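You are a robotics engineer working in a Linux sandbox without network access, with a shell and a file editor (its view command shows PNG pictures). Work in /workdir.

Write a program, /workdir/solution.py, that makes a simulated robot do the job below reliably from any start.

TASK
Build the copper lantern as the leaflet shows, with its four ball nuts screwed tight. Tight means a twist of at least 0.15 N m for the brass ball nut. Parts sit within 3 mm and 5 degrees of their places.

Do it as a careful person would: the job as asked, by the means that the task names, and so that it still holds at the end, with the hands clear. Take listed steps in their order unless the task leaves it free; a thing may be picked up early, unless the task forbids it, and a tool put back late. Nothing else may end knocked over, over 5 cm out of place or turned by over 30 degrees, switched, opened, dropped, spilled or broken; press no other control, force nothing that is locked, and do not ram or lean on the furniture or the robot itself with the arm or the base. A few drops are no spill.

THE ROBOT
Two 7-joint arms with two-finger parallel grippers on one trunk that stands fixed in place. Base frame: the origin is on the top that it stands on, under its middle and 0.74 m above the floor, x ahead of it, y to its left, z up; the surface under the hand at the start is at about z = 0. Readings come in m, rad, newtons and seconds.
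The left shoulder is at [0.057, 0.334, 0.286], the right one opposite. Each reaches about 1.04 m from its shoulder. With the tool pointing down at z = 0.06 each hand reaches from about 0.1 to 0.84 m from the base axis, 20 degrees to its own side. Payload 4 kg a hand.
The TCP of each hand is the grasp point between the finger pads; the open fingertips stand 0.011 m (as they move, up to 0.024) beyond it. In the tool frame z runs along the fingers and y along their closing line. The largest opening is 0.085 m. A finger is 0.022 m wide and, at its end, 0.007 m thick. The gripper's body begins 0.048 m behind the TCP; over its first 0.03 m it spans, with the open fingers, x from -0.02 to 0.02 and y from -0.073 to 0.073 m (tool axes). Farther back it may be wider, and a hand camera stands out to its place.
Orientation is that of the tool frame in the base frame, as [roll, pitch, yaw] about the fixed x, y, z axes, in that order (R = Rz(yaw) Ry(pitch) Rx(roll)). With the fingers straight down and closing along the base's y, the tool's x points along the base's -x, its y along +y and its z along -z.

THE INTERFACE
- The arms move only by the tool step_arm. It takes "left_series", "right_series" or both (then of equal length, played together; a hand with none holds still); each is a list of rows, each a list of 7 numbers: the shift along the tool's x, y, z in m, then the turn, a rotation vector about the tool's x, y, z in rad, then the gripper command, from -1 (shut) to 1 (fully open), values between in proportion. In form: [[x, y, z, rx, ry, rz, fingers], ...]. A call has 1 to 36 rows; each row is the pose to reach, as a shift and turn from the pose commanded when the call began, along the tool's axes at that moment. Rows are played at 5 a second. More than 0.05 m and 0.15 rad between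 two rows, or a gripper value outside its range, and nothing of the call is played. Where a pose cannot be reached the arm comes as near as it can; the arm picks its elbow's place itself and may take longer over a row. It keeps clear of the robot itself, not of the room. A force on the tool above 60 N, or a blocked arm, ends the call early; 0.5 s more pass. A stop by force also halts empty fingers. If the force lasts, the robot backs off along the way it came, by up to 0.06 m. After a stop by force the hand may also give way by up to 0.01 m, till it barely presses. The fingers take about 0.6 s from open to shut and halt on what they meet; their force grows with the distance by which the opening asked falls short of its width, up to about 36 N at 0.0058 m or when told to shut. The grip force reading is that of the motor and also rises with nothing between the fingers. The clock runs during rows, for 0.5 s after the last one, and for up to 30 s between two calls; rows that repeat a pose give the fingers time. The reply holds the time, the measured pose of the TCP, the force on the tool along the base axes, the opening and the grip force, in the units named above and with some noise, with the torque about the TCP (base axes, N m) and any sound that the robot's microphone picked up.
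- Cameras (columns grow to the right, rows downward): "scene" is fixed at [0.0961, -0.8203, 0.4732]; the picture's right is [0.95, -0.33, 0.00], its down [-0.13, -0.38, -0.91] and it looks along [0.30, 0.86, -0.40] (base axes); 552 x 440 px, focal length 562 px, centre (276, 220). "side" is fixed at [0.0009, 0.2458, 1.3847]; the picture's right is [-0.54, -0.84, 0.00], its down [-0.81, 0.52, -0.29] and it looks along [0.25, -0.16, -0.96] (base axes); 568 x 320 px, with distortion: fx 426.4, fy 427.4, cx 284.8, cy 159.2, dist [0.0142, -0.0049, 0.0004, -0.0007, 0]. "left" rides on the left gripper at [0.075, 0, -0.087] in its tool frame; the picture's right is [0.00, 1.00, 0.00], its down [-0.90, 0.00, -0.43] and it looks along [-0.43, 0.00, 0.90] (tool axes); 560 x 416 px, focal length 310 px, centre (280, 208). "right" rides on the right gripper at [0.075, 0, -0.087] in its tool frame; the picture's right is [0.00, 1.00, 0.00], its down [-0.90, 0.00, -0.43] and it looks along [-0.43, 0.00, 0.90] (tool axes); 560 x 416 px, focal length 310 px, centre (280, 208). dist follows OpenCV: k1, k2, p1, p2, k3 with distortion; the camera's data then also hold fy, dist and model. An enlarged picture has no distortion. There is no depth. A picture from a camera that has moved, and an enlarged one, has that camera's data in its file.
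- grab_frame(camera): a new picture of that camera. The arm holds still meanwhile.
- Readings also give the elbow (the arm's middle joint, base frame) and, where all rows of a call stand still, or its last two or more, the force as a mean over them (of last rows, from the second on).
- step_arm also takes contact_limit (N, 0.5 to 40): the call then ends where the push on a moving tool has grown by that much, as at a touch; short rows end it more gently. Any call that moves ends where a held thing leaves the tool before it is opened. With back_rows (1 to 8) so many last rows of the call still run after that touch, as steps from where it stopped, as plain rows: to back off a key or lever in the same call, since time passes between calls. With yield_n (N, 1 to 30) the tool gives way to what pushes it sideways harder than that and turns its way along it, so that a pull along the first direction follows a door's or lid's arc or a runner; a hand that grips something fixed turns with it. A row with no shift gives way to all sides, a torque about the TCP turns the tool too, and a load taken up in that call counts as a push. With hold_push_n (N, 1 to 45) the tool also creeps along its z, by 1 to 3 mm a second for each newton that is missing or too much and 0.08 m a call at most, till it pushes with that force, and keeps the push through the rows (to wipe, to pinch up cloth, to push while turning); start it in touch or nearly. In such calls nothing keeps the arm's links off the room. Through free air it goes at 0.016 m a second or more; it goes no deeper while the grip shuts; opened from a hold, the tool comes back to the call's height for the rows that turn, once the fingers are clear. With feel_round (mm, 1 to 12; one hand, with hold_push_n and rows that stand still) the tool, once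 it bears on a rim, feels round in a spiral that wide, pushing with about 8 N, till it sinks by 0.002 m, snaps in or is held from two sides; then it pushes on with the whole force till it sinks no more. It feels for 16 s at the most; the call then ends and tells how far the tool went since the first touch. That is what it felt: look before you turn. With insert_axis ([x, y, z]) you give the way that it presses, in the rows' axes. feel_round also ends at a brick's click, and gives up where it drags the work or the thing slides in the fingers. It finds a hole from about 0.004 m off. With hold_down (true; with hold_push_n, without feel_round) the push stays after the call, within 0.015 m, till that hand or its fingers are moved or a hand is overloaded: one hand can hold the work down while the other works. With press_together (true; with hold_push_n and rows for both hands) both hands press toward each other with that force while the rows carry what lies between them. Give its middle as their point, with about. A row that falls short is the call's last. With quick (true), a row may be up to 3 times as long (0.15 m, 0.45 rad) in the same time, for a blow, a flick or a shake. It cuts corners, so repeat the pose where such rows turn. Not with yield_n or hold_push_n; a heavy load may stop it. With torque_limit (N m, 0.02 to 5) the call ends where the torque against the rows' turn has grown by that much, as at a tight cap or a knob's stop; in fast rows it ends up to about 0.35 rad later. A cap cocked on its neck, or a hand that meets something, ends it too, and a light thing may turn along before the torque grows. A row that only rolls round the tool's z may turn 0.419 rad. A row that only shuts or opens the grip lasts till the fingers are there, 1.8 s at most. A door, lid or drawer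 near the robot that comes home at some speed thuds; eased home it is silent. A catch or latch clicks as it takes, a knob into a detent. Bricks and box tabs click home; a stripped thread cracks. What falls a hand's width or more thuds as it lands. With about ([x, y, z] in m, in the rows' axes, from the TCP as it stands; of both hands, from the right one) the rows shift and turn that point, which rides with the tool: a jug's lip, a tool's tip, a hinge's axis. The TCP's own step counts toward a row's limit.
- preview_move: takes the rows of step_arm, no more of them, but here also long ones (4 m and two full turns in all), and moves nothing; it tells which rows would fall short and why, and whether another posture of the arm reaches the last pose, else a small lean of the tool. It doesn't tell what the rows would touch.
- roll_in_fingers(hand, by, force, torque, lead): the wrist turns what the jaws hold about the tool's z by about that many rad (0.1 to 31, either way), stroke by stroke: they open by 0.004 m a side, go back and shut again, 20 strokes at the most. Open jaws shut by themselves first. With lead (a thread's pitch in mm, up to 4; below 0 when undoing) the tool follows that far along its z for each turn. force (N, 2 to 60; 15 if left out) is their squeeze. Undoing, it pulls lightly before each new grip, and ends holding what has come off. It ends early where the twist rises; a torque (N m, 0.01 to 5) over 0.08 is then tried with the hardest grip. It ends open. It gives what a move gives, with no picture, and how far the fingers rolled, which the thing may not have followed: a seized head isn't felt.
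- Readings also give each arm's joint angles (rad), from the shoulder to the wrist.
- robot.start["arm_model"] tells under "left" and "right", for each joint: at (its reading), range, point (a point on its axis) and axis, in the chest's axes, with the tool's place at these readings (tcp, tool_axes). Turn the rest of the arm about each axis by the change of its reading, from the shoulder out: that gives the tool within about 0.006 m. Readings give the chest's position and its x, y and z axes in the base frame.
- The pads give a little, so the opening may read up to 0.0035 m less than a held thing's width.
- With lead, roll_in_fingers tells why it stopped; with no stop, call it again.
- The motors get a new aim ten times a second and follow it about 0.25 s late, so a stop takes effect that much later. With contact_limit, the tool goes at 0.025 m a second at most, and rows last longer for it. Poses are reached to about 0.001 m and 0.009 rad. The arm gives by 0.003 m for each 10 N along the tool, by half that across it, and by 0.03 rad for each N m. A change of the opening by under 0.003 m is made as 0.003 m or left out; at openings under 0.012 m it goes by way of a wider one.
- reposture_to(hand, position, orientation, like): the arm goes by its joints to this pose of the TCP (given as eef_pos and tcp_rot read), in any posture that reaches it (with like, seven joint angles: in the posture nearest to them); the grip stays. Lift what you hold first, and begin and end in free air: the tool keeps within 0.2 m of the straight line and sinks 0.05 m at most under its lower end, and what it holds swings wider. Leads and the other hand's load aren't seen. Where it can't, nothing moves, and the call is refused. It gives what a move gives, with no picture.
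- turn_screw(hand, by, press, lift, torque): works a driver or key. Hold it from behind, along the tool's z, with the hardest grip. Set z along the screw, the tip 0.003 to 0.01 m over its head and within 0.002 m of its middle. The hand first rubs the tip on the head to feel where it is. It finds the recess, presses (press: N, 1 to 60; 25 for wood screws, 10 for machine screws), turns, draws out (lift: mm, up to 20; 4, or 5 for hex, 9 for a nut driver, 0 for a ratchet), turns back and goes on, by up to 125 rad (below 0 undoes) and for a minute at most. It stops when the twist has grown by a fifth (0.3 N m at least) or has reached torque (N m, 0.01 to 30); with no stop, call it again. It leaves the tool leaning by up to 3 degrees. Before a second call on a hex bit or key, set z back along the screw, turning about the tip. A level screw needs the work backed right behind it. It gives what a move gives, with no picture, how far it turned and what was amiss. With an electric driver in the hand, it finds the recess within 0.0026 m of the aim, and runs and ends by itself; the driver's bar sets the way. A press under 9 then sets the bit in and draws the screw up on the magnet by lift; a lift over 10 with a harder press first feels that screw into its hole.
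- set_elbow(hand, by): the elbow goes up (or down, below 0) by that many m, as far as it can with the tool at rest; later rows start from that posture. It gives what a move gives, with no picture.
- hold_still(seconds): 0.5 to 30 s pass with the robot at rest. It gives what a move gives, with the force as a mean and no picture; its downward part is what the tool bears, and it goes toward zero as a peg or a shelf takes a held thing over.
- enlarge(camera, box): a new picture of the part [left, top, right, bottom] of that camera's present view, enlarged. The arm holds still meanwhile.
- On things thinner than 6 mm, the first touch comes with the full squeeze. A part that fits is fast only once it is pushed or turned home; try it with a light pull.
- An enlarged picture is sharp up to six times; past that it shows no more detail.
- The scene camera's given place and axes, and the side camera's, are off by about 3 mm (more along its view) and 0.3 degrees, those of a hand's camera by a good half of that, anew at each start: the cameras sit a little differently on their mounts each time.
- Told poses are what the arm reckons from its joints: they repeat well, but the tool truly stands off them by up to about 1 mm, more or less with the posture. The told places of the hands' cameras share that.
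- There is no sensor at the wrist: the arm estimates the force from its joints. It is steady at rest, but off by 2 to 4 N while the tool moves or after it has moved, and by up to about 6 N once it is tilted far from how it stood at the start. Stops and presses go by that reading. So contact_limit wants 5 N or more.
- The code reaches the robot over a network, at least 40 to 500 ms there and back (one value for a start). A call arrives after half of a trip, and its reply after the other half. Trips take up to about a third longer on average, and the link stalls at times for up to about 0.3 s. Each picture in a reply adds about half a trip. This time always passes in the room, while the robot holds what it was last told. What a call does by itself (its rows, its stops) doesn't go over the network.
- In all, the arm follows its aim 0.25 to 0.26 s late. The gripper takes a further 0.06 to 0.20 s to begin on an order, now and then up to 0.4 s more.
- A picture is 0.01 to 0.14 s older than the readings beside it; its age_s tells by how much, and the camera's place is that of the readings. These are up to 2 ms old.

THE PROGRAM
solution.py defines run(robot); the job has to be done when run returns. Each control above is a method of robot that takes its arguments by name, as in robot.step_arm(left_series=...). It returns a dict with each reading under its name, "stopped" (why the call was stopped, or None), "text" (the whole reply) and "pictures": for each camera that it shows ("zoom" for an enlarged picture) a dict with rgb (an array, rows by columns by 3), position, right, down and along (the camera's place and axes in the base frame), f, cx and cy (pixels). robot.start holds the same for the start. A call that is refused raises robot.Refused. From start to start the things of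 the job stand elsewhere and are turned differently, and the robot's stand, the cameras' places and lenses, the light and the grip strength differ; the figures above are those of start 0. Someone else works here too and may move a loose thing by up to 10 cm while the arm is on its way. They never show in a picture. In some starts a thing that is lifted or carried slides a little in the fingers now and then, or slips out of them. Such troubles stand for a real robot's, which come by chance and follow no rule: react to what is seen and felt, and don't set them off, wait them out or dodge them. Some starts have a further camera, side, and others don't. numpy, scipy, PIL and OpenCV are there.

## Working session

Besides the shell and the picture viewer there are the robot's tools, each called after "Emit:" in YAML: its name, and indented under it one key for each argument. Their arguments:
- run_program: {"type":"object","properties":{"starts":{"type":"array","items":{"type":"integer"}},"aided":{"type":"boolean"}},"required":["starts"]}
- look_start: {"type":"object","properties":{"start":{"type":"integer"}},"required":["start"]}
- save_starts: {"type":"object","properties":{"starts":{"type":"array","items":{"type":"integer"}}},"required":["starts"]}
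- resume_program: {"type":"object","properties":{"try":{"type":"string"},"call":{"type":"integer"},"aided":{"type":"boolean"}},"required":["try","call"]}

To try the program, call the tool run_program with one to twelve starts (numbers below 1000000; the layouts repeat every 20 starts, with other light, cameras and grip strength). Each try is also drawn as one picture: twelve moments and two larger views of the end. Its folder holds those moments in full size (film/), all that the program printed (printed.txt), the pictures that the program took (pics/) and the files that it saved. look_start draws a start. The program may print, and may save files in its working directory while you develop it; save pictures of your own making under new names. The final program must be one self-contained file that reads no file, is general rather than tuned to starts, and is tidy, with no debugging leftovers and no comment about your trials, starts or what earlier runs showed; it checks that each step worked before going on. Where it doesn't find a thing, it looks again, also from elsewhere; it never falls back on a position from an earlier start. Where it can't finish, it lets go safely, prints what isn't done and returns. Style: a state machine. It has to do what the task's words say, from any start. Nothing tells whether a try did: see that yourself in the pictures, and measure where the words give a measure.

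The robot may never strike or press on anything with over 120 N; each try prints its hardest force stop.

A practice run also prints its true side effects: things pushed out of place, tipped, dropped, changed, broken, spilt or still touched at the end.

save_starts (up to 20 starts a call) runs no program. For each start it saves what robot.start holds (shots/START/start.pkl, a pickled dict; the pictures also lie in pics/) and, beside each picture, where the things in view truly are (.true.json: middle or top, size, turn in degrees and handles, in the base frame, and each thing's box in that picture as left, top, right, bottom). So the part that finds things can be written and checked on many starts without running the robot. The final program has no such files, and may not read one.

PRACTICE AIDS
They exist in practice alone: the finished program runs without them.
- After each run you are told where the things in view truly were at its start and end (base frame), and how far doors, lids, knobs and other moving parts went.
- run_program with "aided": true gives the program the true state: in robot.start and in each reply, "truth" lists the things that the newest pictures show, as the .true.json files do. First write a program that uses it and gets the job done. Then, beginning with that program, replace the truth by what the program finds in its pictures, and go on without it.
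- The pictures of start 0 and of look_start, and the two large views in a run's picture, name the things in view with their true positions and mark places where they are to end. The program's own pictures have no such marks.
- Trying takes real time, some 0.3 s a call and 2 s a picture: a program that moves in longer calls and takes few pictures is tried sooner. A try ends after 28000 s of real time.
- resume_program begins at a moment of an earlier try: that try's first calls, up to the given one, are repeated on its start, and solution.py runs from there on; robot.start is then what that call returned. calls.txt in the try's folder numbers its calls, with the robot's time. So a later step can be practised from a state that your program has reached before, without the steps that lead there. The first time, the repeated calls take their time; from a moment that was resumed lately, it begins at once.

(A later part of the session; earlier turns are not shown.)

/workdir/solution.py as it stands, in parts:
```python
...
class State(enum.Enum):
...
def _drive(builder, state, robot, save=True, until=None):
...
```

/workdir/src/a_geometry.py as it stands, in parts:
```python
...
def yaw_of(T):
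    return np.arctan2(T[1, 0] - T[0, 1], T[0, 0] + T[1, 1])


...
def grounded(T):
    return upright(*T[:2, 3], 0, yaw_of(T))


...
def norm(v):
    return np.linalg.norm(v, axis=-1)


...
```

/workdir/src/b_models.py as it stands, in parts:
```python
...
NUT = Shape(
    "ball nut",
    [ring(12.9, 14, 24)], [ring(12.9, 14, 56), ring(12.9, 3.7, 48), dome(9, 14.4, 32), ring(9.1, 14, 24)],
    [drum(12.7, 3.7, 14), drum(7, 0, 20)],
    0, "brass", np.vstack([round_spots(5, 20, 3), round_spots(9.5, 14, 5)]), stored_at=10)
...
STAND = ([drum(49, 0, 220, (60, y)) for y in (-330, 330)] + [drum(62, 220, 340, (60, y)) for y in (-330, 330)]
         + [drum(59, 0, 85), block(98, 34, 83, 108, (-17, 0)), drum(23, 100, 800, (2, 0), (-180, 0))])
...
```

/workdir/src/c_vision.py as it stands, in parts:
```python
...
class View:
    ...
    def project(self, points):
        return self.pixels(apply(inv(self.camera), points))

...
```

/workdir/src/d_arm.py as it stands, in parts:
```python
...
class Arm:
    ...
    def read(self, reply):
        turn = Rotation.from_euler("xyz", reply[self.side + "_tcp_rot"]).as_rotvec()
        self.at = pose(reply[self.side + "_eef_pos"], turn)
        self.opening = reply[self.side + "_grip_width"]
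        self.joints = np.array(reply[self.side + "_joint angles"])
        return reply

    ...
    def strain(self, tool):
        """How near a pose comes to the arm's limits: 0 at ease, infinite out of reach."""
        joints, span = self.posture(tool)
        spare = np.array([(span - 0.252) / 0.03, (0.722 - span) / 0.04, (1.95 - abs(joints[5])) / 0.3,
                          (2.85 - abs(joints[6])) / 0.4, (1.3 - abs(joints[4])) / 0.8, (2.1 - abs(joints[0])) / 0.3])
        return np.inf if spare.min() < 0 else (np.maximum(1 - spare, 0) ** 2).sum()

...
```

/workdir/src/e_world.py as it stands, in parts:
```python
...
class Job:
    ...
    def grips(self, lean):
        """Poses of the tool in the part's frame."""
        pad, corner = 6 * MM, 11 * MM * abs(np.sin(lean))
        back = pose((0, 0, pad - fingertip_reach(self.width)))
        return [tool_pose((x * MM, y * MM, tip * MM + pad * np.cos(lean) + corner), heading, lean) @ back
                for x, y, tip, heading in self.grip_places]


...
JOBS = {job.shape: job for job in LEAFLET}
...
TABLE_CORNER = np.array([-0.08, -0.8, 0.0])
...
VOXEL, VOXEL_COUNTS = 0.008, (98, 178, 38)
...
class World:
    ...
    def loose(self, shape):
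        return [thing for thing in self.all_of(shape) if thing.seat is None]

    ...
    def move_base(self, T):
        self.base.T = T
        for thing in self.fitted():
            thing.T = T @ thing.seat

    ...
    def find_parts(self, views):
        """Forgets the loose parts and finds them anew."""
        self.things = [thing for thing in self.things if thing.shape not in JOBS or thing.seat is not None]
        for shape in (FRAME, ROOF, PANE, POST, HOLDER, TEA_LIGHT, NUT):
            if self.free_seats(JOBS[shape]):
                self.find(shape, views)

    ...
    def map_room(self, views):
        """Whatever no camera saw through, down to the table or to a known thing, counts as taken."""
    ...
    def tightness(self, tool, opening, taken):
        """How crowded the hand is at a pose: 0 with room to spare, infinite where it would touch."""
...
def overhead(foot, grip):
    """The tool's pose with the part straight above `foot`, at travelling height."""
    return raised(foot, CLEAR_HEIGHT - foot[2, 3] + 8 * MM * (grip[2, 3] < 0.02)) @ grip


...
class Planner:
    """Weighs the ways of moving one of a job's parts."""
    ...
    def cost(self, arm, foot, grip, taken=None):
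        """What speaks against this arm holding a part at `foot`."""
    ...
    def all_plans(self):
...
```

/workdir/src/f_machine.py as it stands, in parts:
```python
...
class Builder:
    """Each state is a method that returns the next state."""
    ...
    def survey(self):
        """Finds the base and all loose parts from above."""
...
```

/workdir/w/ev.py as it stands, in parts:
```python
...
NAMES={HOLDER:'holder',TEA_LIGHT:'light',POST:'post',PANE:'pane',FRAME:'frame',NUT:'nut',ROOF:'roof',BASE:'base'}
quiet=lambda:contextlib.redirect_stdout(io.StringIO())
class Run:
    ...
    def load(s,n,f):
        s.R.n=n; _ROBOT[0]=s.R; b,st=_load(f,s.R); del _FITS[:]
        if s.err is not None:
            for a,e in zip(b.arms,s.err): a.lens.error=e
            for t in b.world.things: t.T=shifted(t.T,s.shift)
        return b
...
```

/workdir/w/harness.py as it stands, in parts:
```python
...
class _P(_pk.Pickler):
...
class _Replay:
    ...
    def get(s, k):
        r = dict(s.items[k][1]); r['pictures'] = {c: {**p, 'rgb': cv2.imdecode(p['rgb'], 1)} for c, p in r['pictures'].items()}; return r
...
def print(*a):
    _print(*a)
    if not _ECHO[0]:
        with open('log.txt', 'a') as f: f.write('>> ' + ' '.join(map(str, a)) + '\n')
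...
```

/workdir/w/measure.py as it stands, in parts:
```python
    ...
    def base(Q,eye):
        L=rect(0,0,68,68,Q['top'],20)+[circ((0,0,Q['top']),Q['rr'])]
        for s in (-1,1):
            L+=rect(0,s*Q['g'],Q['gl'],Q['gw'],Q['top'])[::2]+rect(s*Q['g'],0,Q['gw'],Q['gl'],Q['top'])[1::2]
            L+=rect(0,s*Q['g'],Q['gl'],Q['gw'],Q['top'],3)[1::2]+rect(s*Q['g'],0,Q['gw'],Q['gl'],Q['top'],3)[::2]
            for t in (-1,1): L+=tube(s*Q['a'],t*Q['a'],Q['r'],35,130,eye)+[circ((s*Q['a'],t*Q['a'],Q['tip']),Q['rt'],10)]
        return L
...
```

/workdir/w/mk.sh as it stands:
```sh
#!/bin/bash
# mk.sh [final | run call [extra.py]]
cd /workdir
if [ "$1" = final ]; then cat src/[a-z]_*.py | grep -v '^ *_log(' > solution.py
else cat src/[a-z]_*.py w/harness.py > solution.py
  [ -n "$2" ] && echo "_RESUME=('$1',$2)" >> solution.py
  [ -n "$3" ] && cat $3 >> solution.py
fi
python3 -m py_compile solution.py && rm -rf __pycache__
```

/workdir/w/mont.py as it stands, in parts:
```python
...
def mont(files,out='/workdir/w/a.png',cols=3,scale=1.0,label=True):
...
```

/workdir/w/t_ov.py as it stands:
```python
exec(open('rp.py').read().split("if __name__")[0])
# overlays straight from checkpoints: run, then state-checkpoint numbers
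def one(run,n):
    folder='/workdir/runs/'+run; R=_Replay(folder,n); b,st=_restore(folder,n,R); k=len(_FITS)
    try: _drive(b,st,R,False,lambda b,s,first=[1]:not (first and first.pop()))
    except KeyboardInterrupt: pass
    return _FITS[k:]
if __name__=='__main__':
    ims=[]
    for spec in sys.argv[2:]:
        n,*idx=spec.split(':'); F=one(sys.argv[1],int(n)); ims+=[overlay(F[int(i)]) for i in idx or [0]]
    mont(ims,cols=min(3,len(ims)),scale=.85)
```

```bash
cd /workdir/w; cat > t2.py <<'E'
exec(open('ev.py').read())
r=Run('012_start3'); n,st,f=[c for c in r.cks if c[0]==529 and c[1]=='CHOOSE'][0]; b=r.load(n,f); W=b.world; W.move_base(grounded(W.base.T))
for t in W.things:
    if t.seat is None: print(t.shape.name,t.T[:3,3]*1e3,np.degrees(yaw_of(t.T)).round())
P=Planner(W,b.arms,JOBS[NUT]); th=W.loose(NUT)[0]
for arm in b.arms:
    for lean in np.radians([0,10,-10,20,-20,30,-30,40,-40]):
        g=JOBS[NUT].grips(lean)
        print(arm.side[0],round(np.degrees(lean)),' '.join('%s%s'%('s' if max(arm.strain(th.T@x),arm.strain(overhead(th.T,x)))==np.inf else '.','t' if W.tightness(th.T@x,.041,th)==np.inf else '.') for x in g),'%.1f'%min(P.cost(arm,th.T,x,th) for x in g))
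print([(p.arm.side,round(p.cost,1),p.seat is None) for p in P.all_plans()])
h=(W.room<0).sum(2)*VOXEL; im=cv2.applyColorMap(np.clip(h/.3*255,0,255).astype(np.uint8),cv2.COLORMAP_JET); im=cv2.resize(im,None,fx=5,fy=5,interpolation=0)
for th in W.things: cv2.polylines(im,[cv2.convexHull(((th.corners-TABLE_CORNER)[:,1::-1]/VOXEL*5).astype(np.int32))],True,(255,255,255))
for s in STAND: cv2.polylines(im,[cv2.convexHull(((s.corners-TABLE_CORNER)[:,1::-1]/VOXEL*5).astype(np.int32))],True,(0,255,0))
cv2.imwrite('a.png',im[::-1,::-1])
E
python3 t2.py
```

```text
lantern base [ 261.29 -222.93    0.  ] 88.0
frame rest [409.17  -2.62   0.  ] 174.0
pane rack [ 256.99 -424.42   -0.14] -173.0
post rack [252.21 -18.29   0.13] 173.0
roof [ 429.34 -519.18    0.43] 67.0
ball nut [ 155.34 -247.88    0.24] 0.0
l 0 .t .t .t .t .t .t st st .t .t .t .t .t .t .t .t .t .t .t .t .t .t .t .t inf
l 10 .t .t .t .t .t .t st st .t .t .t .t .t .t .t .t .t .t .t .t .t .t .t .t inf
l -10 .t .t .t .t .t .t st st .t .t .t .t .t .t .t .t .t .t .t .t .t .t .t .t inf
l 20 .t .t .t .t .t st st st st .t .t .t .t .t .t .t .t .t .t .t .t .t .t .t inf
l -20 .t .t .t .t .t .t st st .t .t .t .t .t .t .t .t .t st st st st .t .t .t inf
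l 30 .t .t .t st st st st st st st st .t .t .t .t .t .t st .t .t s. .. .t .t 5.5
l -30 .t .t .t .t .t st .t st s. .. .t .t .t .t .t st st st st st st st st .t 3.1
l 40 .t .t .t st st st st st st st st st .t .t .t .t st .t .t .t .. s. .t .t 2.3
l -40 .t .t .t .t st .t st st .. s. .t .t .t .t .t st st st st st st st st st 2.5
r 0 st st st st st st st st st st st st st st st st st st st st st st st st inf
r 10 st st st st st st st st st st st st st st st st st st st st st st st st inf
r -10 st st st st st st st st st st st st st st st st st st st st st st st st inf
r 20 st st st st st st st st st st st st st st st st st st st st st st st st inf
r -20 st st st st st st st st st st st st st st st st st st st st st st st st inf
r 30 st st st st st st st st st st st st st st st st st st st st s. s. st st inf
r -30 .t .t .t .t .t .t .t st s. s. st st st st st st st st st st st st st .t inf
r 40 st st st st st st st st st st st st st st st st st st st st s. s. st st inf
r -40 .t .t .t .t .t .t .t .t .. s. st st st st st st st st st st st .t .t .t 1.7
[('left', np.float64(10.4), True), ('left', np.float64(12.7), True)]
```

View /workdir/w/a.png

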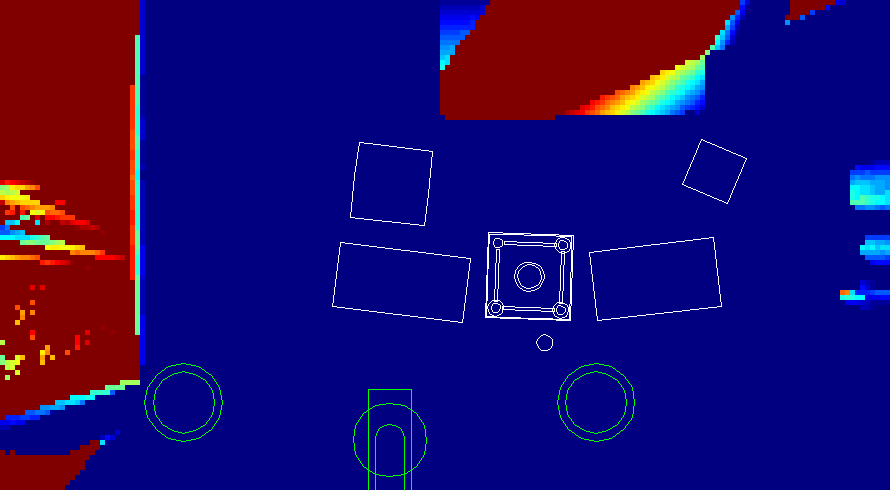

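```bash
cd /workdir; cat > w/x_survey.py <<'E'
def _experiment(builder,state,robot):
    _drive(builder,state,robot,until=lambda b,s:s is State.CHOOSE or b.troubles>1)
E
w/mk.sh "" "" w/x_survey.py; tail -3 solution.py
```

```text
        _log(_tb.format_exc()); raise
def _experiment(builder,state,robot):
    _drive(builder,state,robot,until=lambda b,s:s is State.CHOOSE or b.troubles>1)
```

Emit:
run_program:
  starts: [8,9,10,11,12,13,14,15,16,17,18,19]
  aided: true

```text
start 8: the program ran to its end; ended at 105 s after 42 calls; force stops 0; side effects: none; picture: runs/013_start8/film.png
truly, at the start (base frame, m): lantern base middle [0.3, -0.071, 0.073], turned -68.0 degrees; copper candle holder middle [0.47, -0.137, 0.018], turned 72.0 degrees; white tea light middle [0.359, -0.462, 0.01], turned 170.0 degrees; copper post middle [0.291, 0.304, 0.06], turned -88.0 degrees; amber pane middle [0.329, -0.222, 0.061], turned 2.0 degrees; copper post middle [0.293, 0.252, 0.06], turned -88.0 degrees; amber pane middle [0.331, -0.269, 0.061], turned 2.0 degrees; copper post middle [0.294, 0.2, 0.06], turned -88.0 degrees; amber pane middle [0.333, -0.317, 0.061], turned 2.0 degrees; copper post middle [0.296, 0.148, 0.06], turned -88.0 degrees; amber pane middle [0.335, -0.365, 0.061], turned 2.0 degrees; walnut top frame middle [0.471, 0.215, 0.017], turned -73.0 degrees; copper pyramid roof middle [0.492, -0.298, 0.037], turned 119.0 degrees; brass ball nut middle [0.257, 0.372, 0.012], turned -160.0 degrees; brass ball nut middle [0.291, 0.076, 0.012], turned 155.0 degrees; brass ball nut middle [0.223, 0.267, 0.022], turned 62.0 degrees
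truly, at the end (base frame, m): lantern base middle [0.3, -0.071, 0.073], turned -68.0 degrees; copper candle holder middle [0.47, -0.137, 0.018], turned 72.0 degrees; white tea light middle [0.359, -0.462, 0.01], turned 170.0 degrees; copper post middle [0.291, 0.304, 0.06], turned -88.0 degrees; amber pane middle [0.329, -0.222, 0.061], turned 2.0 degrees; copper post middle [0.293, 0.252, 0.06], turned -88.0 degrees; amber pane middle [0.331, -0.269, 0.061], turned 2.0 degrees; copper post middle [0.294, 0.2, 0.06], turned -88.0 degrees; amber pane middle [0.333, -0.317, 0.061], turned 2.0 degrees; copper post middle [0.296, 0.148, 0.06], turned -88.0 degrees; amber pane middle [0.335, -0.365, 0.061], turned 2.0 degrees; walnut top frame middle [0.471, 0.215, 0.017], turned -73.0 degrees; copper pyramid roof middle [0.492, -0.298, 0.037], turned 119.0 degrees; brass ball nut middle [0.257, 0.372, 0.012], turned -160.0 degrees; brass ball nut middle [0.291, 0.076, 0.012], turned 155.0 degrees; brass ball nut middle [0.223, 0.267, 0.022], turned 62.0 degrees

start 9: the program ran to its end; ended at 97 s after 42 calls; force stops 0; side effects: none; picture: runs/013_start9/film.png
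truly, at the start (base frame, m): lantern base middle [0.354, -0.042, 0.073], turned -89.0 degrees; copper candle holder middle [0.497, 0.015, 0.018], turned 28.0 degrees; white tea light middle [0.473, -0.329, 0.01], turned -145.0 degrees; copper post middle [0.352, 0.273, 0.06], turned -90.0 degrees; amber pane middle [0.339, -0.173, 0.061], turned 9.0 degrees; copper post middle [0.352, 0.221, 0.06], turned -90.0 degrees; amber pane middle [0.347, -0.22, 0.061], turned 9.0 degrees; copper post middle [0.352, 0.169, 0.06], turned -90.0 degrees; amber pane middle [0.355, -0.267, 0.061], turned 9.0 degrees; copper post middle [0.352, 0.117, 0.06], turned -90.0 degrees; amber pane middle [0.362, -0.314, 0.061], turned 9.0 degrees; walnut top frame middle [0.467, 0.193, 0.017], turned -84.0 degrees; copper pyramid roof middle [0.567, -0.344, 0.037], turned -111.0 degrees; brass ball nut middle [0.21, 0.079, 0.012], turned 65.0 degrees; brass ball nut middle [0.106, 0.172, 0.012], turned 20.0 degrees; brass ball nut middle [0.211, -0.026, 0.012], turned 30.0 degrees
truly, at the end (base frame, m): lantern base middle [0.354, -0.042, 0.073], turned -89.0 degrees; copper candle holder middle [0.497, 0.015, 0.018], turned 28.0 degrees; white tea light middle [0.473, -0.329, 0.01], turned -145.0 degrees; copper post middle [0.352, 0.273, 0.06], turned -90.0 degrees; amber pane middle [0.339, -0.173, 0.061], turned 9.0 degrees; copper post middle [0.352, 0.221, 0.06], turned -90.0 degrees; amber pane middle [0.347, -0.22, 0.061], turned 9.0 degrees; copper post middle [0.352, 0.169, 0.06], turned -90.0 degrees; amber pane middle [0.355, -0.267, 0.061], turned 9.0 degrees; copper post middle [0.352, 0.117, 0.06], turned -90.0 degrees; amber pane middle [0.362, -0.314, 0.061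], turned 9.0 degrees; walnut top frame middle [0.467, 0.193, 0.017], turned -84.0 degrees; copper pyramid roof middle [0.567, -0.344, 0.037], turned -111.0 degrees; brass ball nut middle [0.21, 0.079, 0.012], turned 65.0 degrees; brass ball nut middle [0.106, 0.172, 0.012], turned 20.0 degrees; brass ball nut middle [0.211, -0.026, 0.012], turned 30.0 degrees

start 10: the program ran to its end; ended at 100 s after 43 calls; force stops 0; side effects: none; picture: runs/013_start10/film.png
truly, at the start (base frame, m): lantern base middle [0.275, -0.012, 0.073], turned 167.0 degrees; copper candle holder middle [0.511, -0.265, 0.018], turned 1.0 degrees; white tea light middle [0.405, -0.107, 0.01], turned -109.0 degrees; copper post middle [0.307, 0.27, 0.06], turned -91.0 degrees; amber pane middle [0.194, -0.179, 0.061], turned 29.0 degrees; copper post middle [0.306, 0.218, 0.06], turned -91.0 degrees; amber pane middle [0.218, -0.22, 0.061], turned 29.0 degrees; copper post middle [0.306, 0.166, 0.06], turned -91.0 degrees; amber pane middle [0.241, -0.262, 0.061], turned 29.0 degrees; copper post middle [0.305, 0.114, 0.06], turned -91.0 degrees; amber pane middle [0.265, -0.304, 0.061], turned 29.0 degrees; walnut top frame middle [0.421, 0.225, 0.017], turned -87.0 degrees; copper pyramid roof middle [0.43, 0.009, 0.037], turned -150.0 degrees; brass ball nut middle [0.397, 0.347, 0.012], turned -91.0 degrees; brass ball nut middle [0.087, 0.227, 0.012], turned 56.0 degrees; brass ball nut middle [0.116, 0.146, 0.012], turned -62.0 degrees
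truly, at the end (base frame, m): lantern base middle [0.275, -0.012, 0.073], turned 167.0 degrees; copper candle holder middle [0.511, -0.265, 0.018], turned 1.0 degrees; white tea light middle [0.405, -0.107, 0.01], turned -109.0 degrees; copper post middle [0.307, 0.27, 0.06], turned -91.0 degrees; amber pane middle [0.194, -0.179, 0.061], turned 29.0 degrees; copper post middle [0.306, 0.218, 0.06], turned -91.0 degrees; amber pane middle [0.218, -0.22, 0.061], turned 29.0 degrees; copper post middle [0.306, 0.166, 0.06], turned -91.0 degrees; amber pane middle [0.241, -0.262, 0.061], turned 29.0 degrees; copper post middle [0.305, 0.114, 0.06], turned -91.0 degrees; amber pane middle [0.265, -0.304, 0.061], turned 29.0 degrees; walnut top frame middle [0.421, 0.225, 0.017], turned -87.0 degrees; copper pyramid roof middle [0.43, 0.009, 0.037], turned -150.0 degrees; brass ball nut middle [0.397, 0.347, 0.012], turned -91.0 degrees; brass ball nut middle [0.087, 0.227, 0.012], turned 56.0 degrees; brass ball nut middle [0.116, 0.146, 0.012], turned -62.0 degrees

start 11: the program ran to its end; ended at 130 s after 45 calls; force stops 0; side effects: none; picture: runs/013_start11/film.png
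truly, at the start (base frame, m): lantern base middle [0.197, 0.046, 0.073], turned 128.0 degrees; copper candle holder middle [0.274, -0.139, 0.018], turned -112.0 degrees; white tea light middle [0.318, -0.247, 0.01], turned 103.0 degrees; copper post middle [0.351, 0.398, 0.06], turned -94.0 degrees; amber pane middle [0.469, -0.01, 0.061], turned -3.0 degrees; copper post middle [0.347, 0.346, 0.06], turned -94.0 degrees; amber pane middle [0.467, -0.058, 0.061], turned -3.0 degrees; copper post middle [0.343, 0.294, 0.06], turned -94.0 degrees; amber pane middle [0.464, -0.106, 0.061], turned -3.0 degrees; copper post middle [0.339, 0.242, 0.06], turned -94.0 degrees; amber pane middle [0.462, -0.153, 0.061], turned -3.0 degrees; walnut top frame middle [0.471, 0.267, 0.017], turned -93.0 degrees; copper pyramid roof middle [0.448, -0.347, 0.037], turned -102.0 degrees; brass ball nut middle [0.589, 0.338, 0.012], turned 17.0 degrees; brass ball nut middle [0.19, 0.461, 0.012], turned -153.0 degrees; brass ball nut middle [0.38, 0.125, 0.012], turned -5.0 degrees
truly, at the end (base frame, m): lantern base middle [0.197, 0.046, 0.073], turned 128.0 degrees; copper candle holder middle [0.274, -0.139, 0.018], turned -112.0 degrees; white tea light middle [0.318, -0.247, 0.01], turned 103.0 degrees; copper post middle [0.351, 0.398, 0.06], turned -94.0 degrees; amber pane middle [0.469, -0.01, 0.061], turned -3.0 degrees; copper post middle [0.347, 0.346, 0.06], turned -94.0 degrees; amber pane middle [0.467, -0.058, 0.061], turned -3.0 degrees; copper post middle [0.343, 0.294, 0.06], turned -94.0 degrees; amber pane middle [0.464, -0.106, 0.061], turned -3.0 degrees; copper post middle [0.339, 0.242, 0.06], turned -94.0 degrees; amber pane middle [0.462, -0.153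, 0.061], turned -3.0 degrees; walnut top frame middle [0.471, 0.267, 0.017], turned -93.0 degrees; copper pyramid roof middle [0.448, -0.347, 0.037], turned -102.0 degrees; brass ball nut middle [0.589, 0.338, 0.012], turned 17.0 degrees; brass ball nut middle [0.19, 0.461, 0.012], turned -153.0 degrees; brass ball nut middle [0.38, 0.125, 0.012], turned -5.0 degrees

start 12: the program ran to its end; ended at 110 s after 42 calls; force stops 0; side effects: none; picture: runs/013_start12/film.png
truly, at the start (base frame, m): lantern base middle [0.382, -0.125, 0.073], turned -39.0 degrees; copper candle holder middle [0.276, -0.534, 0.018], turned -95.0 degrees; white tea light middle [0.154, -0.225, 0.01], turned 69.0 degrees; copper post middle [0.352, 0.173, 0.06], turned -90.0 degrees; amber pane middle [0.333, -0.272, 0.061], turned 4.0 degrees; copper post middle [0.352, 0.121, 0.06], turned -90.0 degrees; amber pane middle [0.336, -0.319, 0.061], turned 4.0 degrees; copper post middle [0.352, 0.069, 0.06], turned -90.0 degrees; amber pane middle [0.339, -0.367, 0.061], turned 4.0 degrees; copper post middle [0.352, 0.017, 0.06], turned -90.0 degrees; amber pane middle [0.342, -0.415, 0.061], turned 4.0 degrees; walnut top frame middle [0.469, 0.062, 0.017], turned -82.0 degrees; copper pyramid roof middle [0.482, -0.336, 0.037], turned -82.0 degrees; brass ball nut middle [0.19, 0.066, 0.012], turned -121.0 degrees; brass ball nut middle [0.232, -0.227, 0.012], turned 158.0 degrees; brass ball nut middle [0.172, -0.125, 0.012], turned 150.0 degrees
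truly, at the end (base frame, m): lantern base middle [0.382, -0.125, 0.073], turned -39.0 degrees; copper candle holder middle [0.276, -0.534, 0.018], turned -95.0 degrees; white tea light middle [0.154, -0.225, 0.01], turned 69.0 degrees; copper post middle [0.352, 0.173, 0.06], turned -90.0 degrees; amber pane middle [0.333, -0.272, 0.061], turned 4.0 degrees; copper post middle [0.352, 0.121, 0.06], turned -90.0 degrees; amber pane middle [0.336, -0.319, 0.061], turned 4.0 degrees; copper post middle [0.352, 0.069, 0.06], turned -90.0 degrees; amber pane middle [0.339, -0.367, 0.061], turned 4.0 degrees; copper post middle [0.352, 0.017, 0.06], turned -90.0 degrees; amber pane middle [0.342, -0.415, 0.061], turned 4.0 degrees; walnut top frame middle [0.469, 0.062, 0.017], turned -82.0 degrees; copper pyramid roof middle [0.482, -0.336, 0.037], turned -82.0 degrees; brass ball nut middle [0.19, 0.066, 0.012], turned -121.0 degrees; brass ball nut middle [0.232, -0.227, 0.012], turned 158.0 degrees; brass ball nut middle [0.172, -0.125, 0.012], turned 150.0 degrees

start 13: the program ran to its end; ended at 97 s after 42 calls; force stops 0; side effects: none; picture: runs/013_start13/film.png
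truly, at the start (base frame, m): lantern base middle [0.354, 0.052, 0.073], turned -178.0 degrees; copper candle holder middle [0.124, -0.182, 0.018], turned 101.0 degrees; white tea light middle [0.294, -0.391, 0.01], turned 128.0 degrees; copper post middle [0.305, 0.326, 0.06], turned -93.0 degrees; amber pane middle [0.383, -0.09, 0.061], turned -21.0 degrees; copper post middle [0.302, 0.274, 0.06], turned -93.0 degrees; amber pane middle [0.366, -0.135, 0.061], turned -21.0 degrees; copper post middle [0.299, 0.222, 0.06], turned -93.0 degrees; amber pane middle [0.349, -0.18, 0.061], turned -21.0 degrees; copper post middle [0.296, 0.17, 0.06], turned -93.0 degrees; amber pane middle [0.332, -0.225, 0.061], turned -21.0 degrees; walnut top frame middle [0.447, 0.213, 0.017], turned -88.0 degrees; copper pyramid roof middle [0.559, -0.322, 0.037], turned 29.0 degrees; brass ball nut middle [0.426, 0.42, 0.012], turned -138.0 degrees; brass ball nut middle [0.122, 0.266, 0.012], turned 129.0 degrees; brass ball nut middle [0.089, -0.043, 0.012], turned -70.0 degrees
truly, at the end (base frame, m): lantern base middle [0.354, 0.052, 0.073], turned -178.0 degrees; copper candle holder middle [0.124, -0.182, 0.018], turned 101.0 degrees; white tea light middle [0.294, -0.391, 0.01], turned 128.0 degrees; copper post middle [0.305, 0.326, 0.06], turned -93.0 degrees; amber pane middle [0.383, -0.09, 0.061], turned -21.0 degrees; copper post middle [0.302, 0.274, 0.06], turned -93.0 degrees; amber pane middle [0.366, -0.135, 0.061], turned -21.0 degrees; copper post middle [0.299, 0.222, 0.06], turned -93.0 degrees; amber pane middle [0.349, -0.18, 0.061], turned -21.0 degrees; copper post middle [0.296, 0.17, 0.06], turned -93.0 degrees; amber pane middle [0.332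, -0.225, 0.061], turned -21.0 degrees; walnut top frame middle [0.447, 0.213, 0.017], turned -88.0 degrees; copper pyramid roof middle [0.559, -0.322, 0.037], turned 29.0 degrees; brass ball nut middle [0.426, 0.42, 0.012], turned -138.0 degrees; brass ball nut middle [0.122, 0.266, 0.012], turned 129.0 degrees; brass ball nut middle [0.089, -0.043, 0.012], turned -70.0 degrees

start 14: the program ran to its end; ended at 118 s after 42 calls; force stops 0; side effects: none; picture: runs/013_start14/film.png
truly, at the start (base frame, m): lantern base middle [0.195, -0.168, 0.073], turned -78.0 degrees; copper candle holder middle [0.014, -0.209, 0.018], turned -90.0 degrees; white tea light middle [0.099, -0.456, 0.01], turned 131.0 degrees; copper post middle [0.256, 0.167, 0.06], turned -93.0 degrees; amber pane middle [0.232, -0.296, 0.061], turned 2.0 degrees; copper post middle [0.253, 0.115, 0.06], turned -93.0 degrees; amber pane middle [0.233, -0.344, 0.061], turned 2.0 degrees; copper post middle [0.251, 0.064, 0.06], turned -93.0 degrees; amber pane middle [0.235, -0.392, 0.061], turned 2.0 degrees; copper post middle [0.248, 0.012, 0.06], turned -93.0 degrees; amber pane middle [0.237, -0.44, 0.061], turned 2.0 degrees; walnut top frame middle [0.363, 0.055, 0.017], turned -91.0 degrees; copper pyramid roof middle [0.351, -0.252, 0.037], turned 176.0 degrees; brass ball nut middle [0.123, 0.16, 0.012], turned 22.0 degrees; brass ball nut middle [0.353, -0.103, 0.012], turned -168.0 degrees; brass ball nut middle [0.203, 0.019, 0.022], turned 35.0 degrees
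truly, at the end (base frame, m): lantern base middle [0.195, -0.168, 0.073], turned -78.0 degrees; copper candle holder middle [0.014, -0.209, 0.018], turned -90.0 degrees; white tea light middle [0.099, -0.456, 0.01], turned 131.0 degrees; copper post middle [0.256, 0.167, 0.06], turned -93.0 degrees; amber pane middle [0.232, -0.296, 0.061], turned 2.0 degrees; copper post middle [0.253, 0.115, 0.06], turned -93.0 degrees; amber pane middle [0.233, -0.344, 0.061], turned 2.0 degrees; copper post middle [0.251, 0.064, 0.06], turned -93.0 degrees; amber pane middle [0.235, -0.392, 0.061], turned 2.0 degrees; copper post middle [0.248, 0.012, 0.06], turned -93.0 degrees; amber pane middle [0.237, -0.44, 0.061], turned 2.0 degrees; walnut top frame middle [0.363, 0.055, 0.017], turned -91.0 degrees; copper pyramid roof middle [0.351, -0.252, 0.037], turned 176.0 degrees; brass ball nut middle [0.123, 0.16, 0.012], turned 22.0 degrees; brass ball nut middle [0.353, -0.103, 0.012], turned -168.0 degrees; brass ball nut middle [0.203, 0.019, 0.022], turned 35.0 degrees

start 15: the program ran to its end; ended at 107 s after 42 calls; force stops 0; side effects: none; picture: runs/013_start15/film.png
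truly, at the start (base frame, m): lantern base middle [0.243, -0.079, 0.073], turned -87.0 degrees; copper candle holder middle [0.503, -0.256, 0.018], turned 54.0 degrees; white tea light middle [0.593, -0.332, 0.01], turned 161.0 degrees; copper post middle [0.352, 0.273, 0.06], turned -90.0 degrees; amber pane middle [0.296, -0.242, 0.061], turned 11.0 degrees; copper post middle [0.352, 0.221, 0.06], turned -90.0 degrees; amber pane middle [0.305, -0.289, 0.061], turned 11.0 degrees; copper post middle [0.352, 0.169, 0.06], turned -90.0 degrees; amber pane middle [0.314, -0.336, 0.061], turned 11.0 degrees; copper post middle [0.352, 0.117, 0.06], turned -90.0 degrees; amber pane middle [0.323, -0.383, 0.061], turned 11.0 degrees; walnut top frame middle [0.494, 0.137, 0.017], turned -96.0 degrees; copper pyramid roof middle [0.492, -0.141, 0.037], turned 171.0 degrees; brass ball nut middle [0.13, 0.105, 0.012], turned -70.0 degrees; brass ball nut middle [0.186, 0.26, 0.012], turned -40.0 degrees; brass ball nut middle [0.417, 0.299, 0.012], turned 45.0 degrees
truly, at the end (base frame, m): lantern base middle [0.243, -0.079, 0.073], turned -87.0 degrees; copper candle holder middle [0.503, -0.256, 0.018], turned 54.0 degrees; white tea light middle [0.593, -0.332, 0.01], turned 161.0 degrees; copper post middle [0.352, 0.273, 0.06], turned -90.0 degrees; amber pane middle [0.296, -0.242, 0.061], turned 11.0 degrees; copper post middle [0.352, 0.221, 0.06], turned -90.0 degrees; amber pane middle [0.305, -0.289, 0.061], turned 11.0 degrees; copper post middle [0.352, 0.169, 0.06], turned -90.0 degrees; amber pane middle [0.314, -0.336, 0.061], turned 11.0 degrees; copper post middle [0.352, 0.117, 0.06], turned -90.0 degrees; amber pane middle [0.323, -0.383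, 0.061], turned 11.0 degrees; walnut top frame middle [0.494, 0.137, 0.017], turned -96.0 degrees; copper pyramid roof middle [0.492, -0.141, 0.037], turned 171.0 degrees; brass ball nut middle [0.13, 0.105, 0.012], turned -70.0 degrees; brass ball nut middle [0.186, 0.26, 0.012], turned -40.0 degrees; brass ball nut middle [0.417, 0.299, 0.012], turned 45.0 degrees

start 16: the program ran to its end; ended at 96 s after 42 calls; force stops 0; side effects: none; picture: runs/013_start16/film.png
truly, at the start (base frame, m): lantern base middle [0.335, -0.028, 0.073], turned 133.0 degrees; copper candle holder middle [0.535, -0.38, 0.018], turned -153.0 degrees; white tea light middle [0.33, -0.433, 0.01], turned -90.0 degrees; copper post middle [0.337, 0.283, 0.06], turned -88.0 degrees; amber pane middle [0.281, -0.208, 0.061], turned 15.0 degrees; copper post middle [0.339, 0.231, 0.06], turned -88.0 degrees; amber pane middle [0.293, -0.255, 0.061], turned 15.0 degrees; copper post middle [0.34, 0.179, 0.06], turned -88.0 degrees; amber pane middle [0.305, -0.301, 0.061], turned 15.0 degrees; copper post middle [0.342, 0.127, 0.06], turned -88.0 degrees; amber pane middle [0.317, -0.347, 0.061], turned 15.0 degrees; walnut top frame middle [0.468, 0.157, 0.017], turned -87.0 degrees; copper pyramid roof middle [0.495, -0.215, 0.037], turned 48.0 degrees; brass ball nut middle [0.527, 0.261, 0.012], turned 49.0 degrees; brass ball nut middle [0.277, 0.16, 0.022], turned 75.0 degrees; brass ball nut middle [0.507, -0.054, 0.012], turned -113.0 degrees
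truly, at the end (base frame, m): lantern base middle [0.335, -0.028, 0.073], turned 133.0 degrees; copper candle holder middle [0.535, -0.38, 0.018], turned -153.0 degrees; white tea light middle [0.33, -0.433, 0.01], turned -90.0 degrees; copper post middle [0.337, 0.283, 0.06], turned -88.0 degrees; amber pane middle [0.281, -0.208, 0.061], turned 15.0 degrees; copper post middle [0.339, 0.231, 0.06], turned -88.0 degrees; amber pane middle [0.293, -0.255, 0.061], turned 15.0 degrees; copper post middle [0.34, 0.179, 0.06], turned -88.0 degrees; amber pane middle [0.305, -0.301, 0.061], turned 15.0 degrees; copper post middle [0.342, 0.127, 0.06], turned -88.0 degrees; amber pane middle [0.317, -0.347, 0.061], turned 15.0 degrees; walnut top frame middle [0.468, 0.157, 0.017], turned -87.0 degrees; copper pyramid roof middle [0.495, -0.215, 0.037], turned 48.0 degrees; brass ball nut middle [0.527, 0.261, 0.012], turned 49.0 degrees; brass ball nut middle [0.277, 0.16, 0.022], turned 75.0 degrees; brass ball nut middle [0.507, -0.054, 0.012], turned -113.0 degrees

start 17: the program ran to its end; ended at 99 s after 44 calls; force stops 0; side effects: none; picture: runs/013_start17/film.png
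truly, at the start (base frame, m): lantern base middle [0.286, -0.023, 0.073], turned -34.0 degrees; copper candle holder middle [0.511, -0.362, 0.018], turned -76.0 degrees; white tea light middle [0.424, -0.379, 0.01], turned -95.0 degrees; copper post middle [0.257, 0.277, 0.06], turned -93.0 degrees; amber pane middle [0.292, -0.214, 0.061], turned 8.0 degrees; copper post middle [0.255, 0.225, 0.06], turned -93.0 degrees; amber pane middle [0.298, -0.262, 0.061], turned 8.0 degrees; copper post middle [0.252, 0.173, 0.06], turned -93.0 degrees; amber pane middle [0.305, -0.309, 0.061], turned 8.0 degrees; copper post middle [0.25, 0.122, 0.06], turned -93.0 degrees; amber pane middle [0.311, -0.357, 0.061], turned 8.0 degrees; walnut top frame middle [0.484, 0.173, 0.017], turned -87.0 degrees; copper pyramid roof middle [0.501, -0.182, 0.037], turned 21.0 degrees; brass ball nut middle [0.373, 0.183, 0.012], turned 140.0 degrees; brass ball nut middle [0.463, 0.308, 0.012], turned 169.0 degrees; brass ball nut middle [0.475, -0.05, 0.012], turned -77.0 degrees
truly, at the end (base frame, m): lantern base middle [0.286, -0.023, 0.073], turned -34.0 degrees; copper candle holder middle [0.511, -0.362, 0.018], turned -76.0 degrees; white tea light middle [0.424, -0.379, 0.01], turned -95.0 degrees; copper post middle [0.257, 0.277, 0.06], turned -93.0 degrees; amber pane middle [0.292, -0.214, 0.061], turned 8.0 degrees; copper post middle [0.255, 0.225, 0.06], turned -93.0 degrees; amber pane middle [0.298, -0.262, 0.061], turned 8.0 degrees; copper post middle [0.252, 0.173, 0.06], turned -93.0 degrees; amber pane middle [0.305, -0.309, 0.061], turned 8.0 degrees; copper post middle [0.25, 0.122, 0.06], turned -93.0 degrees; amber pane middle [0.311, -0.357, 0.061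], turned 8.0 degrees; walnut top frame middle [0.484, 0.173, 0.017], turned -87.0 degrees; copper pyramid roof middle [0.501, -0.182, 0.037], turned 21.0 degrees; brass ball nut middle [0.373, 0.183, 0.012], turned 140.0 degrees; brass ball nut middle [0.463, 0.308, 0.012], turned 169.0 degrees; brass ball nut middle [0.475, -0.05, 0.012], turned -77.0 degrees

start 18: the program ran to its end; ended at 95 s after 43 calls; force stops 0; side effects: none; picture: runs/013_start18/film.png
truly, at the start (base frame, m): lantern base middle [0.398, -0.018, 0.073], turned 170.0 degrees; copper candle holder middle [0.48, -0.148, 0.018], turned -179.0 degrees; white tea light middle [0.578, -0.368, 0.01], turned -148.0 degrees; copper post middle [0.352, 0.273, 0.06], turned -90.0 degrees; amber pane middle [0.342, -0.247, 0.061], turned 20.0 degrees; copper post middle [0.352, 0.221, 0.06], turned -90.0 degrees; amber pane middle [0.358, -0.292, 0.061], turned 20.0 degrees; copper post middle [0.352, 0.169, 0.06], turned -90.0 degrees; amber pane middle [0.375, -0.337, 0.061], turned 20.0 degrees; copper post middle [0.352, 0.117, 0.06], turned -90.0 degrees; amber pane middle [0.391, -0.382, 0.061], turned 20.0 degrees; walnut top frame middle [0.47, 0.159, 0.017], turned -96.0 degrees; copper pyramid roof middle [0.196, -0.149, 0.037], turned -102.0 degrees; brass ball nut middle [0.1, 0.156, 0.012], turned -26.0 degrees; brass ball nut middle [0.237, 0.339, 0.012], turned 156.0 degrees; brass ball nut middle [0.134, 0.051, 0.012], turned -6.0 degrees
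truly, at the end (base frame, m): lantern base middle [0.398, -0.018, 0.073], turned 170.0 degrees; copper candle holder middle [0.48, -0.148, 0.018], turned -179.0 degrees; white tea light middle [0.578, -0.368, 0.01], turned -148.0 degrees; copper post middle [0.352, 0.273, 0.06], turned -90.0 degrees; amber pane middle [0.342, -0.247, 0.061], turned 20.0 degrees; copper post middle [0.352, 0.221, 0.06], turned -90.0 degrees; amber pane middle [0.358, -0.292, 0.061], turned 20.0 degrees; copper post middle [0.352, 0.169, 0.06], turned -90.0 degrees; amber pane middle [0.375, -0.337, 0.061], turned 20.0 degrees; copper post middle [0.352, 0.117, 0.06], turned -90.0 degrees; amber pane middle [0.391, -0.382, 0.061], turned 20.0 degrees; walnut top frame middle [0.47, 0.159, 0.017], turned -96.0 degrees; copper pyramid roof middle [0.196, -0.149, 0.037], turned -102.0 degrees; brass ball nut middle [0.1, 0.156, 0.012], turned -26.0 degrees; brass ball nut middle [0.237, 0.339, 0.012], turned 156.0 degrees; brass ball nut middle [0.134, 0.051, 0.012], turned -6.0 degrees

start 19: the program ran to its end; ended at 95 s after 43 calls; force stops 0; side effects: none; picture: runs/013_start19/film.png
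truly, at the start (base frame, m): lantern base middle [0.325, 0.094, 0.073], turned -90.0 degrees; copper candle holder middle [0.461, -0.187, 0.018], turned 80.0 degrees; white tea light middle [0.217, -0.276, 0.01], turned 179.0 degrees; copper post middle [0.356, 0.365, 0.06], turned -92.0 degrees; amber pane middle [0.275, -0.056, 0.061], turned -27.0 degrees; copper post middle [0.353, 0.313, 0.06], turned -92.0 degrees; amber pane middle [0.253, -0.098, 0.061], turned -27.0 degrees; copper post middle [0.351, 0.261, 0.06], turned -92.0 degrees; amber pane middle [0.231, -0.141, 0.061], turned -27.0 degrees; copper post middle [0.349, 0.209, 0.06], turned -92.0 degrees; amber pane middle [0.209, -0.183, 0.061], turned -27.0 degrees; walnut top frame middle [0.466, 0.247, 0.017], turned -89.0 degrees; copper pyramid roof middle [0.513, -0.308, 0.037], turned 102.0 degrees; brass ball nut middle [0.149, 0.225, 0.012], turned 72.0 degrees; brass ball nut middle [0.43, 0.438, 0.012], turned -13.0 degrees; brass ball nut middle [0.433, 0.039, 0.012], turned -165.0 degrees
truly, at the end (base frame, m): lantern base middle [0.325, 0.094, 0.073], turned -90.0 degrees; copper candle holder middle [0.461, -0.187, 0.018], turned 80.0 degrees; white tea light middle [0.217, -0.276, 0.01], turned 179.0 degrees; copper post middle [0.356, 0.365, 0.06], turned -92.0 degrees; amber pane middle [0.275, -0.056, 0.061], turned -27.0 degrees; copper post middle [0.353, 0.313, 0.06], turned -92.0 degrees; amber pane middle [0.253, -0.098, 0.061], turned -27.0 degrees; copper post middle [0.351, 0.261, 0.06], turned -92.0 degrees; amber pane middle [0.231, -0.141, 0.061], turned -27.0 degrees; copper post middle [0.349, 0.209, 0.06], turned -92.0 degrees; amber pane middle [0.209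, -0.183, 0.061], turned -27.0 degrees; walnut top frame middle [0.466, 0.247, 0.017], turned -89.0 degrees; copper pyramid roof middle [0.513, -0.308, 0.037], turned 102.0 degrees; brass ball nut middle [0.149, 0.225, 0.012], turned 72.0 degrees; brass ball nut middle [0.43, 0.438, 0.012], turned -13.0 degrees; brass ball nut middle [0.433, 0.039, 0.012], turned -165.0 degrees
```

```bash
cd /workdir/w; cat >> ev.py <<'E'
LAYOUTS=['012_start%d'%s for s in range(8)]+['013_start%d'%s for s in range(8,20)]
def surveyed(run):
    """builder after calibration + the survey views"""
    R=_Replay('/workdir/runs/'+run,0); _ROBOT[0]=R; b=Builder(R); V=[]
    b.world.find_parts=V.extend; b.world.map_room=lambda v:None
    with quiet(): b.survey()
    del b.world.find_parts,b.world.map_room,_FITS[:]
    seen={}
    for k in sorted(R.items)[:45]:
        for t in R.items[k][1].get('truth') or []: seen[t['name'],tuple(np.round(t['centre'],2))]=t
    return b,V,list(seen.values())
E
cat > t_det2.py <<'E'
exec(open('ev.py').read())
_detect=detect
for run in [LAYOUTS[int(a)] for a in sys.argv[1:]] or LAYOUTS:
    b,V,tr=surveyed(run); out=[]; W=b.world
    def detect(shape,views,places,others=(),count=1):
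        ms=_detect(shape,views,places,others,count); P=np.array([t['centre'][:2] for t in tr if t['name'].endswith(NAMES[shape])])
        good=[m for m in ms if norm(P-m.T[:2,3]).min()<.006]; rest=[m for m in ms if m not in good]
        if shape is NUT and rest: good.append(rest.pop(0)); out.append(str((good[-1].T[:2,3]*1e3).round()))
        out.append('%s%s %.0f/%s'%(NAMES[shape][:4],'' if len(good)==count else ' MISSING%d'%(count-len(good)),100*min([m.share for m in good],default=0),'%.0f'%(100*max(m.share for m in rest)) if rest else '-')); return ms
    with quiet(): W.find_parts(V); W.map_room(V)
    detect=_detect
    print(run[9:],*out); W.room=W.room.astype(np.float16); _P(open('world_%s.pkl'%run[9:],'wb')).dump(b)
E
(python3 t_det2.py 0 1 2 3 4 5 6 7 8 9 > o1.txt & python3 t_det2.py 10 11 12 13 14 15 16 17 18 19 > o2.txt; wait); cat o1.txt o2.txt; grep -h '>>' ../runs/013*/log.txt
```

```text
0 fram 79/- roof 82/39 pane 74/46 post 67/44 hold 63/36 ligh 91/28 [532. 100.] nut 81/36
1 fram 84/25 roof 86/39 pane 69/42 post 71/50 hold 83/42 ligh 94/41 [228.  63.] nut 93/29
2 fram 82/38 roof 82/45 pane 68/59 post 66/45 hold 78/28 ligh 91/34 [526.  83.] nut 69/32
3 fram 75/26 roof 83/41 pane 69/60 post 68/32 hold 69/38 ligh 88/23 [237. 122.] nut 72/38
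4 fram 81/15 roof 73/44 pane 63/48 post 67/44 hold 62/29 ligh 92/31 [173. 142.] nut 71/35
5 fram 81/39 roof 68/41 pane 68/50 post 72/45 hold 82/29 ligh 70/30 [388. 360.] nut 75/30
6 fram 85/- roof 86/51 pane 77/36 post 80/42 hold 76/32 ligh 93/26 [439.  23.] nut 90/39
7 fram 76/37 roof 66/41 pane 68/40 post 72/46 hold 72/34 ligh 86/22 [161. 439.] nut 75/36
8 fram 84/- roof 83/39 pane 72/48 post 71/50 hold 61/26 ligh 94/25 [521. -73.] nut 68/35
9 fram 83/24 roof 80/38 pane 66/62 post 77/52 hold 83/28 ligh 92/37 [ 484. -142.] nut 90/38
10 fram 85/34 roof 82/39 pane 68/50 post 81/52 hold 66/36 ligh 91/36 [180. 178.] nut 84/38
11 fram 80/23 roof 71/42 pane 50/48 post 75/48 hold 65/34 ligh 86/29 [295. 305.] nut 71/38
12 fram 88/- roof 73/44 pane 70/51 post 78/45 hold 71/21 ligh 90/44 [231. 220.] nut 72/42
13 fram 73/21 roof 75/45 pane 80/50 post 63/48 hold 67/41 ligh 85/26 [492. -50.] nut 78/41
14 fram 80/34 roof 81/41 pane 75/46 post 67/43 hold 59/33 ligh 95/26 [  48. -109.] nut 69/34
15 fram 83/21 roof 79/39 pane 73/55 post 77/50 hold 75/36 ligh 86/25 [367. -44.] nut 80/42
16 fram 75/30 roof 59/44 pane 55/46 post 63/37 hold 57/36 ligh 72/30 [114. 189.] nut 74/37
17 fram 84/22 roof 84/41 pane 76/48 post 81/52 hold 75/31 ligh 95/28 [618.  69.] nut 35/33
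18 fram 73/26 roof 81/40 pane 64/55 post 70/50 hold 83/29 ligh 81/38 [226. -14.] nut 61/42
19 fram 84/32 roof 77/41 pane 75/46 post 64/43 hold 72/29 ligh 95/27 [191. 174.] nut 79/36
```

```bash
cd /workdir/w; cat > t2.py <<'E'
exec(open('ev.py').read())
b,V,tr=surveyed(LAYOUTS[int(sys.argv[1])]); ims=[]
for v in V:
    im=v.rgb[...,::-1].copy()
    for t in tr:
        if t['name'].endswith('nut'): cv2.circle(im,tuple(v.project(np.array(t['centre'])).astype(int)),18,(255,255,0),1)
    ims.append(im)
mont(ims,cols=3,scale=.75)
E
python3 t2.py 17
```

```text
(no output)
```

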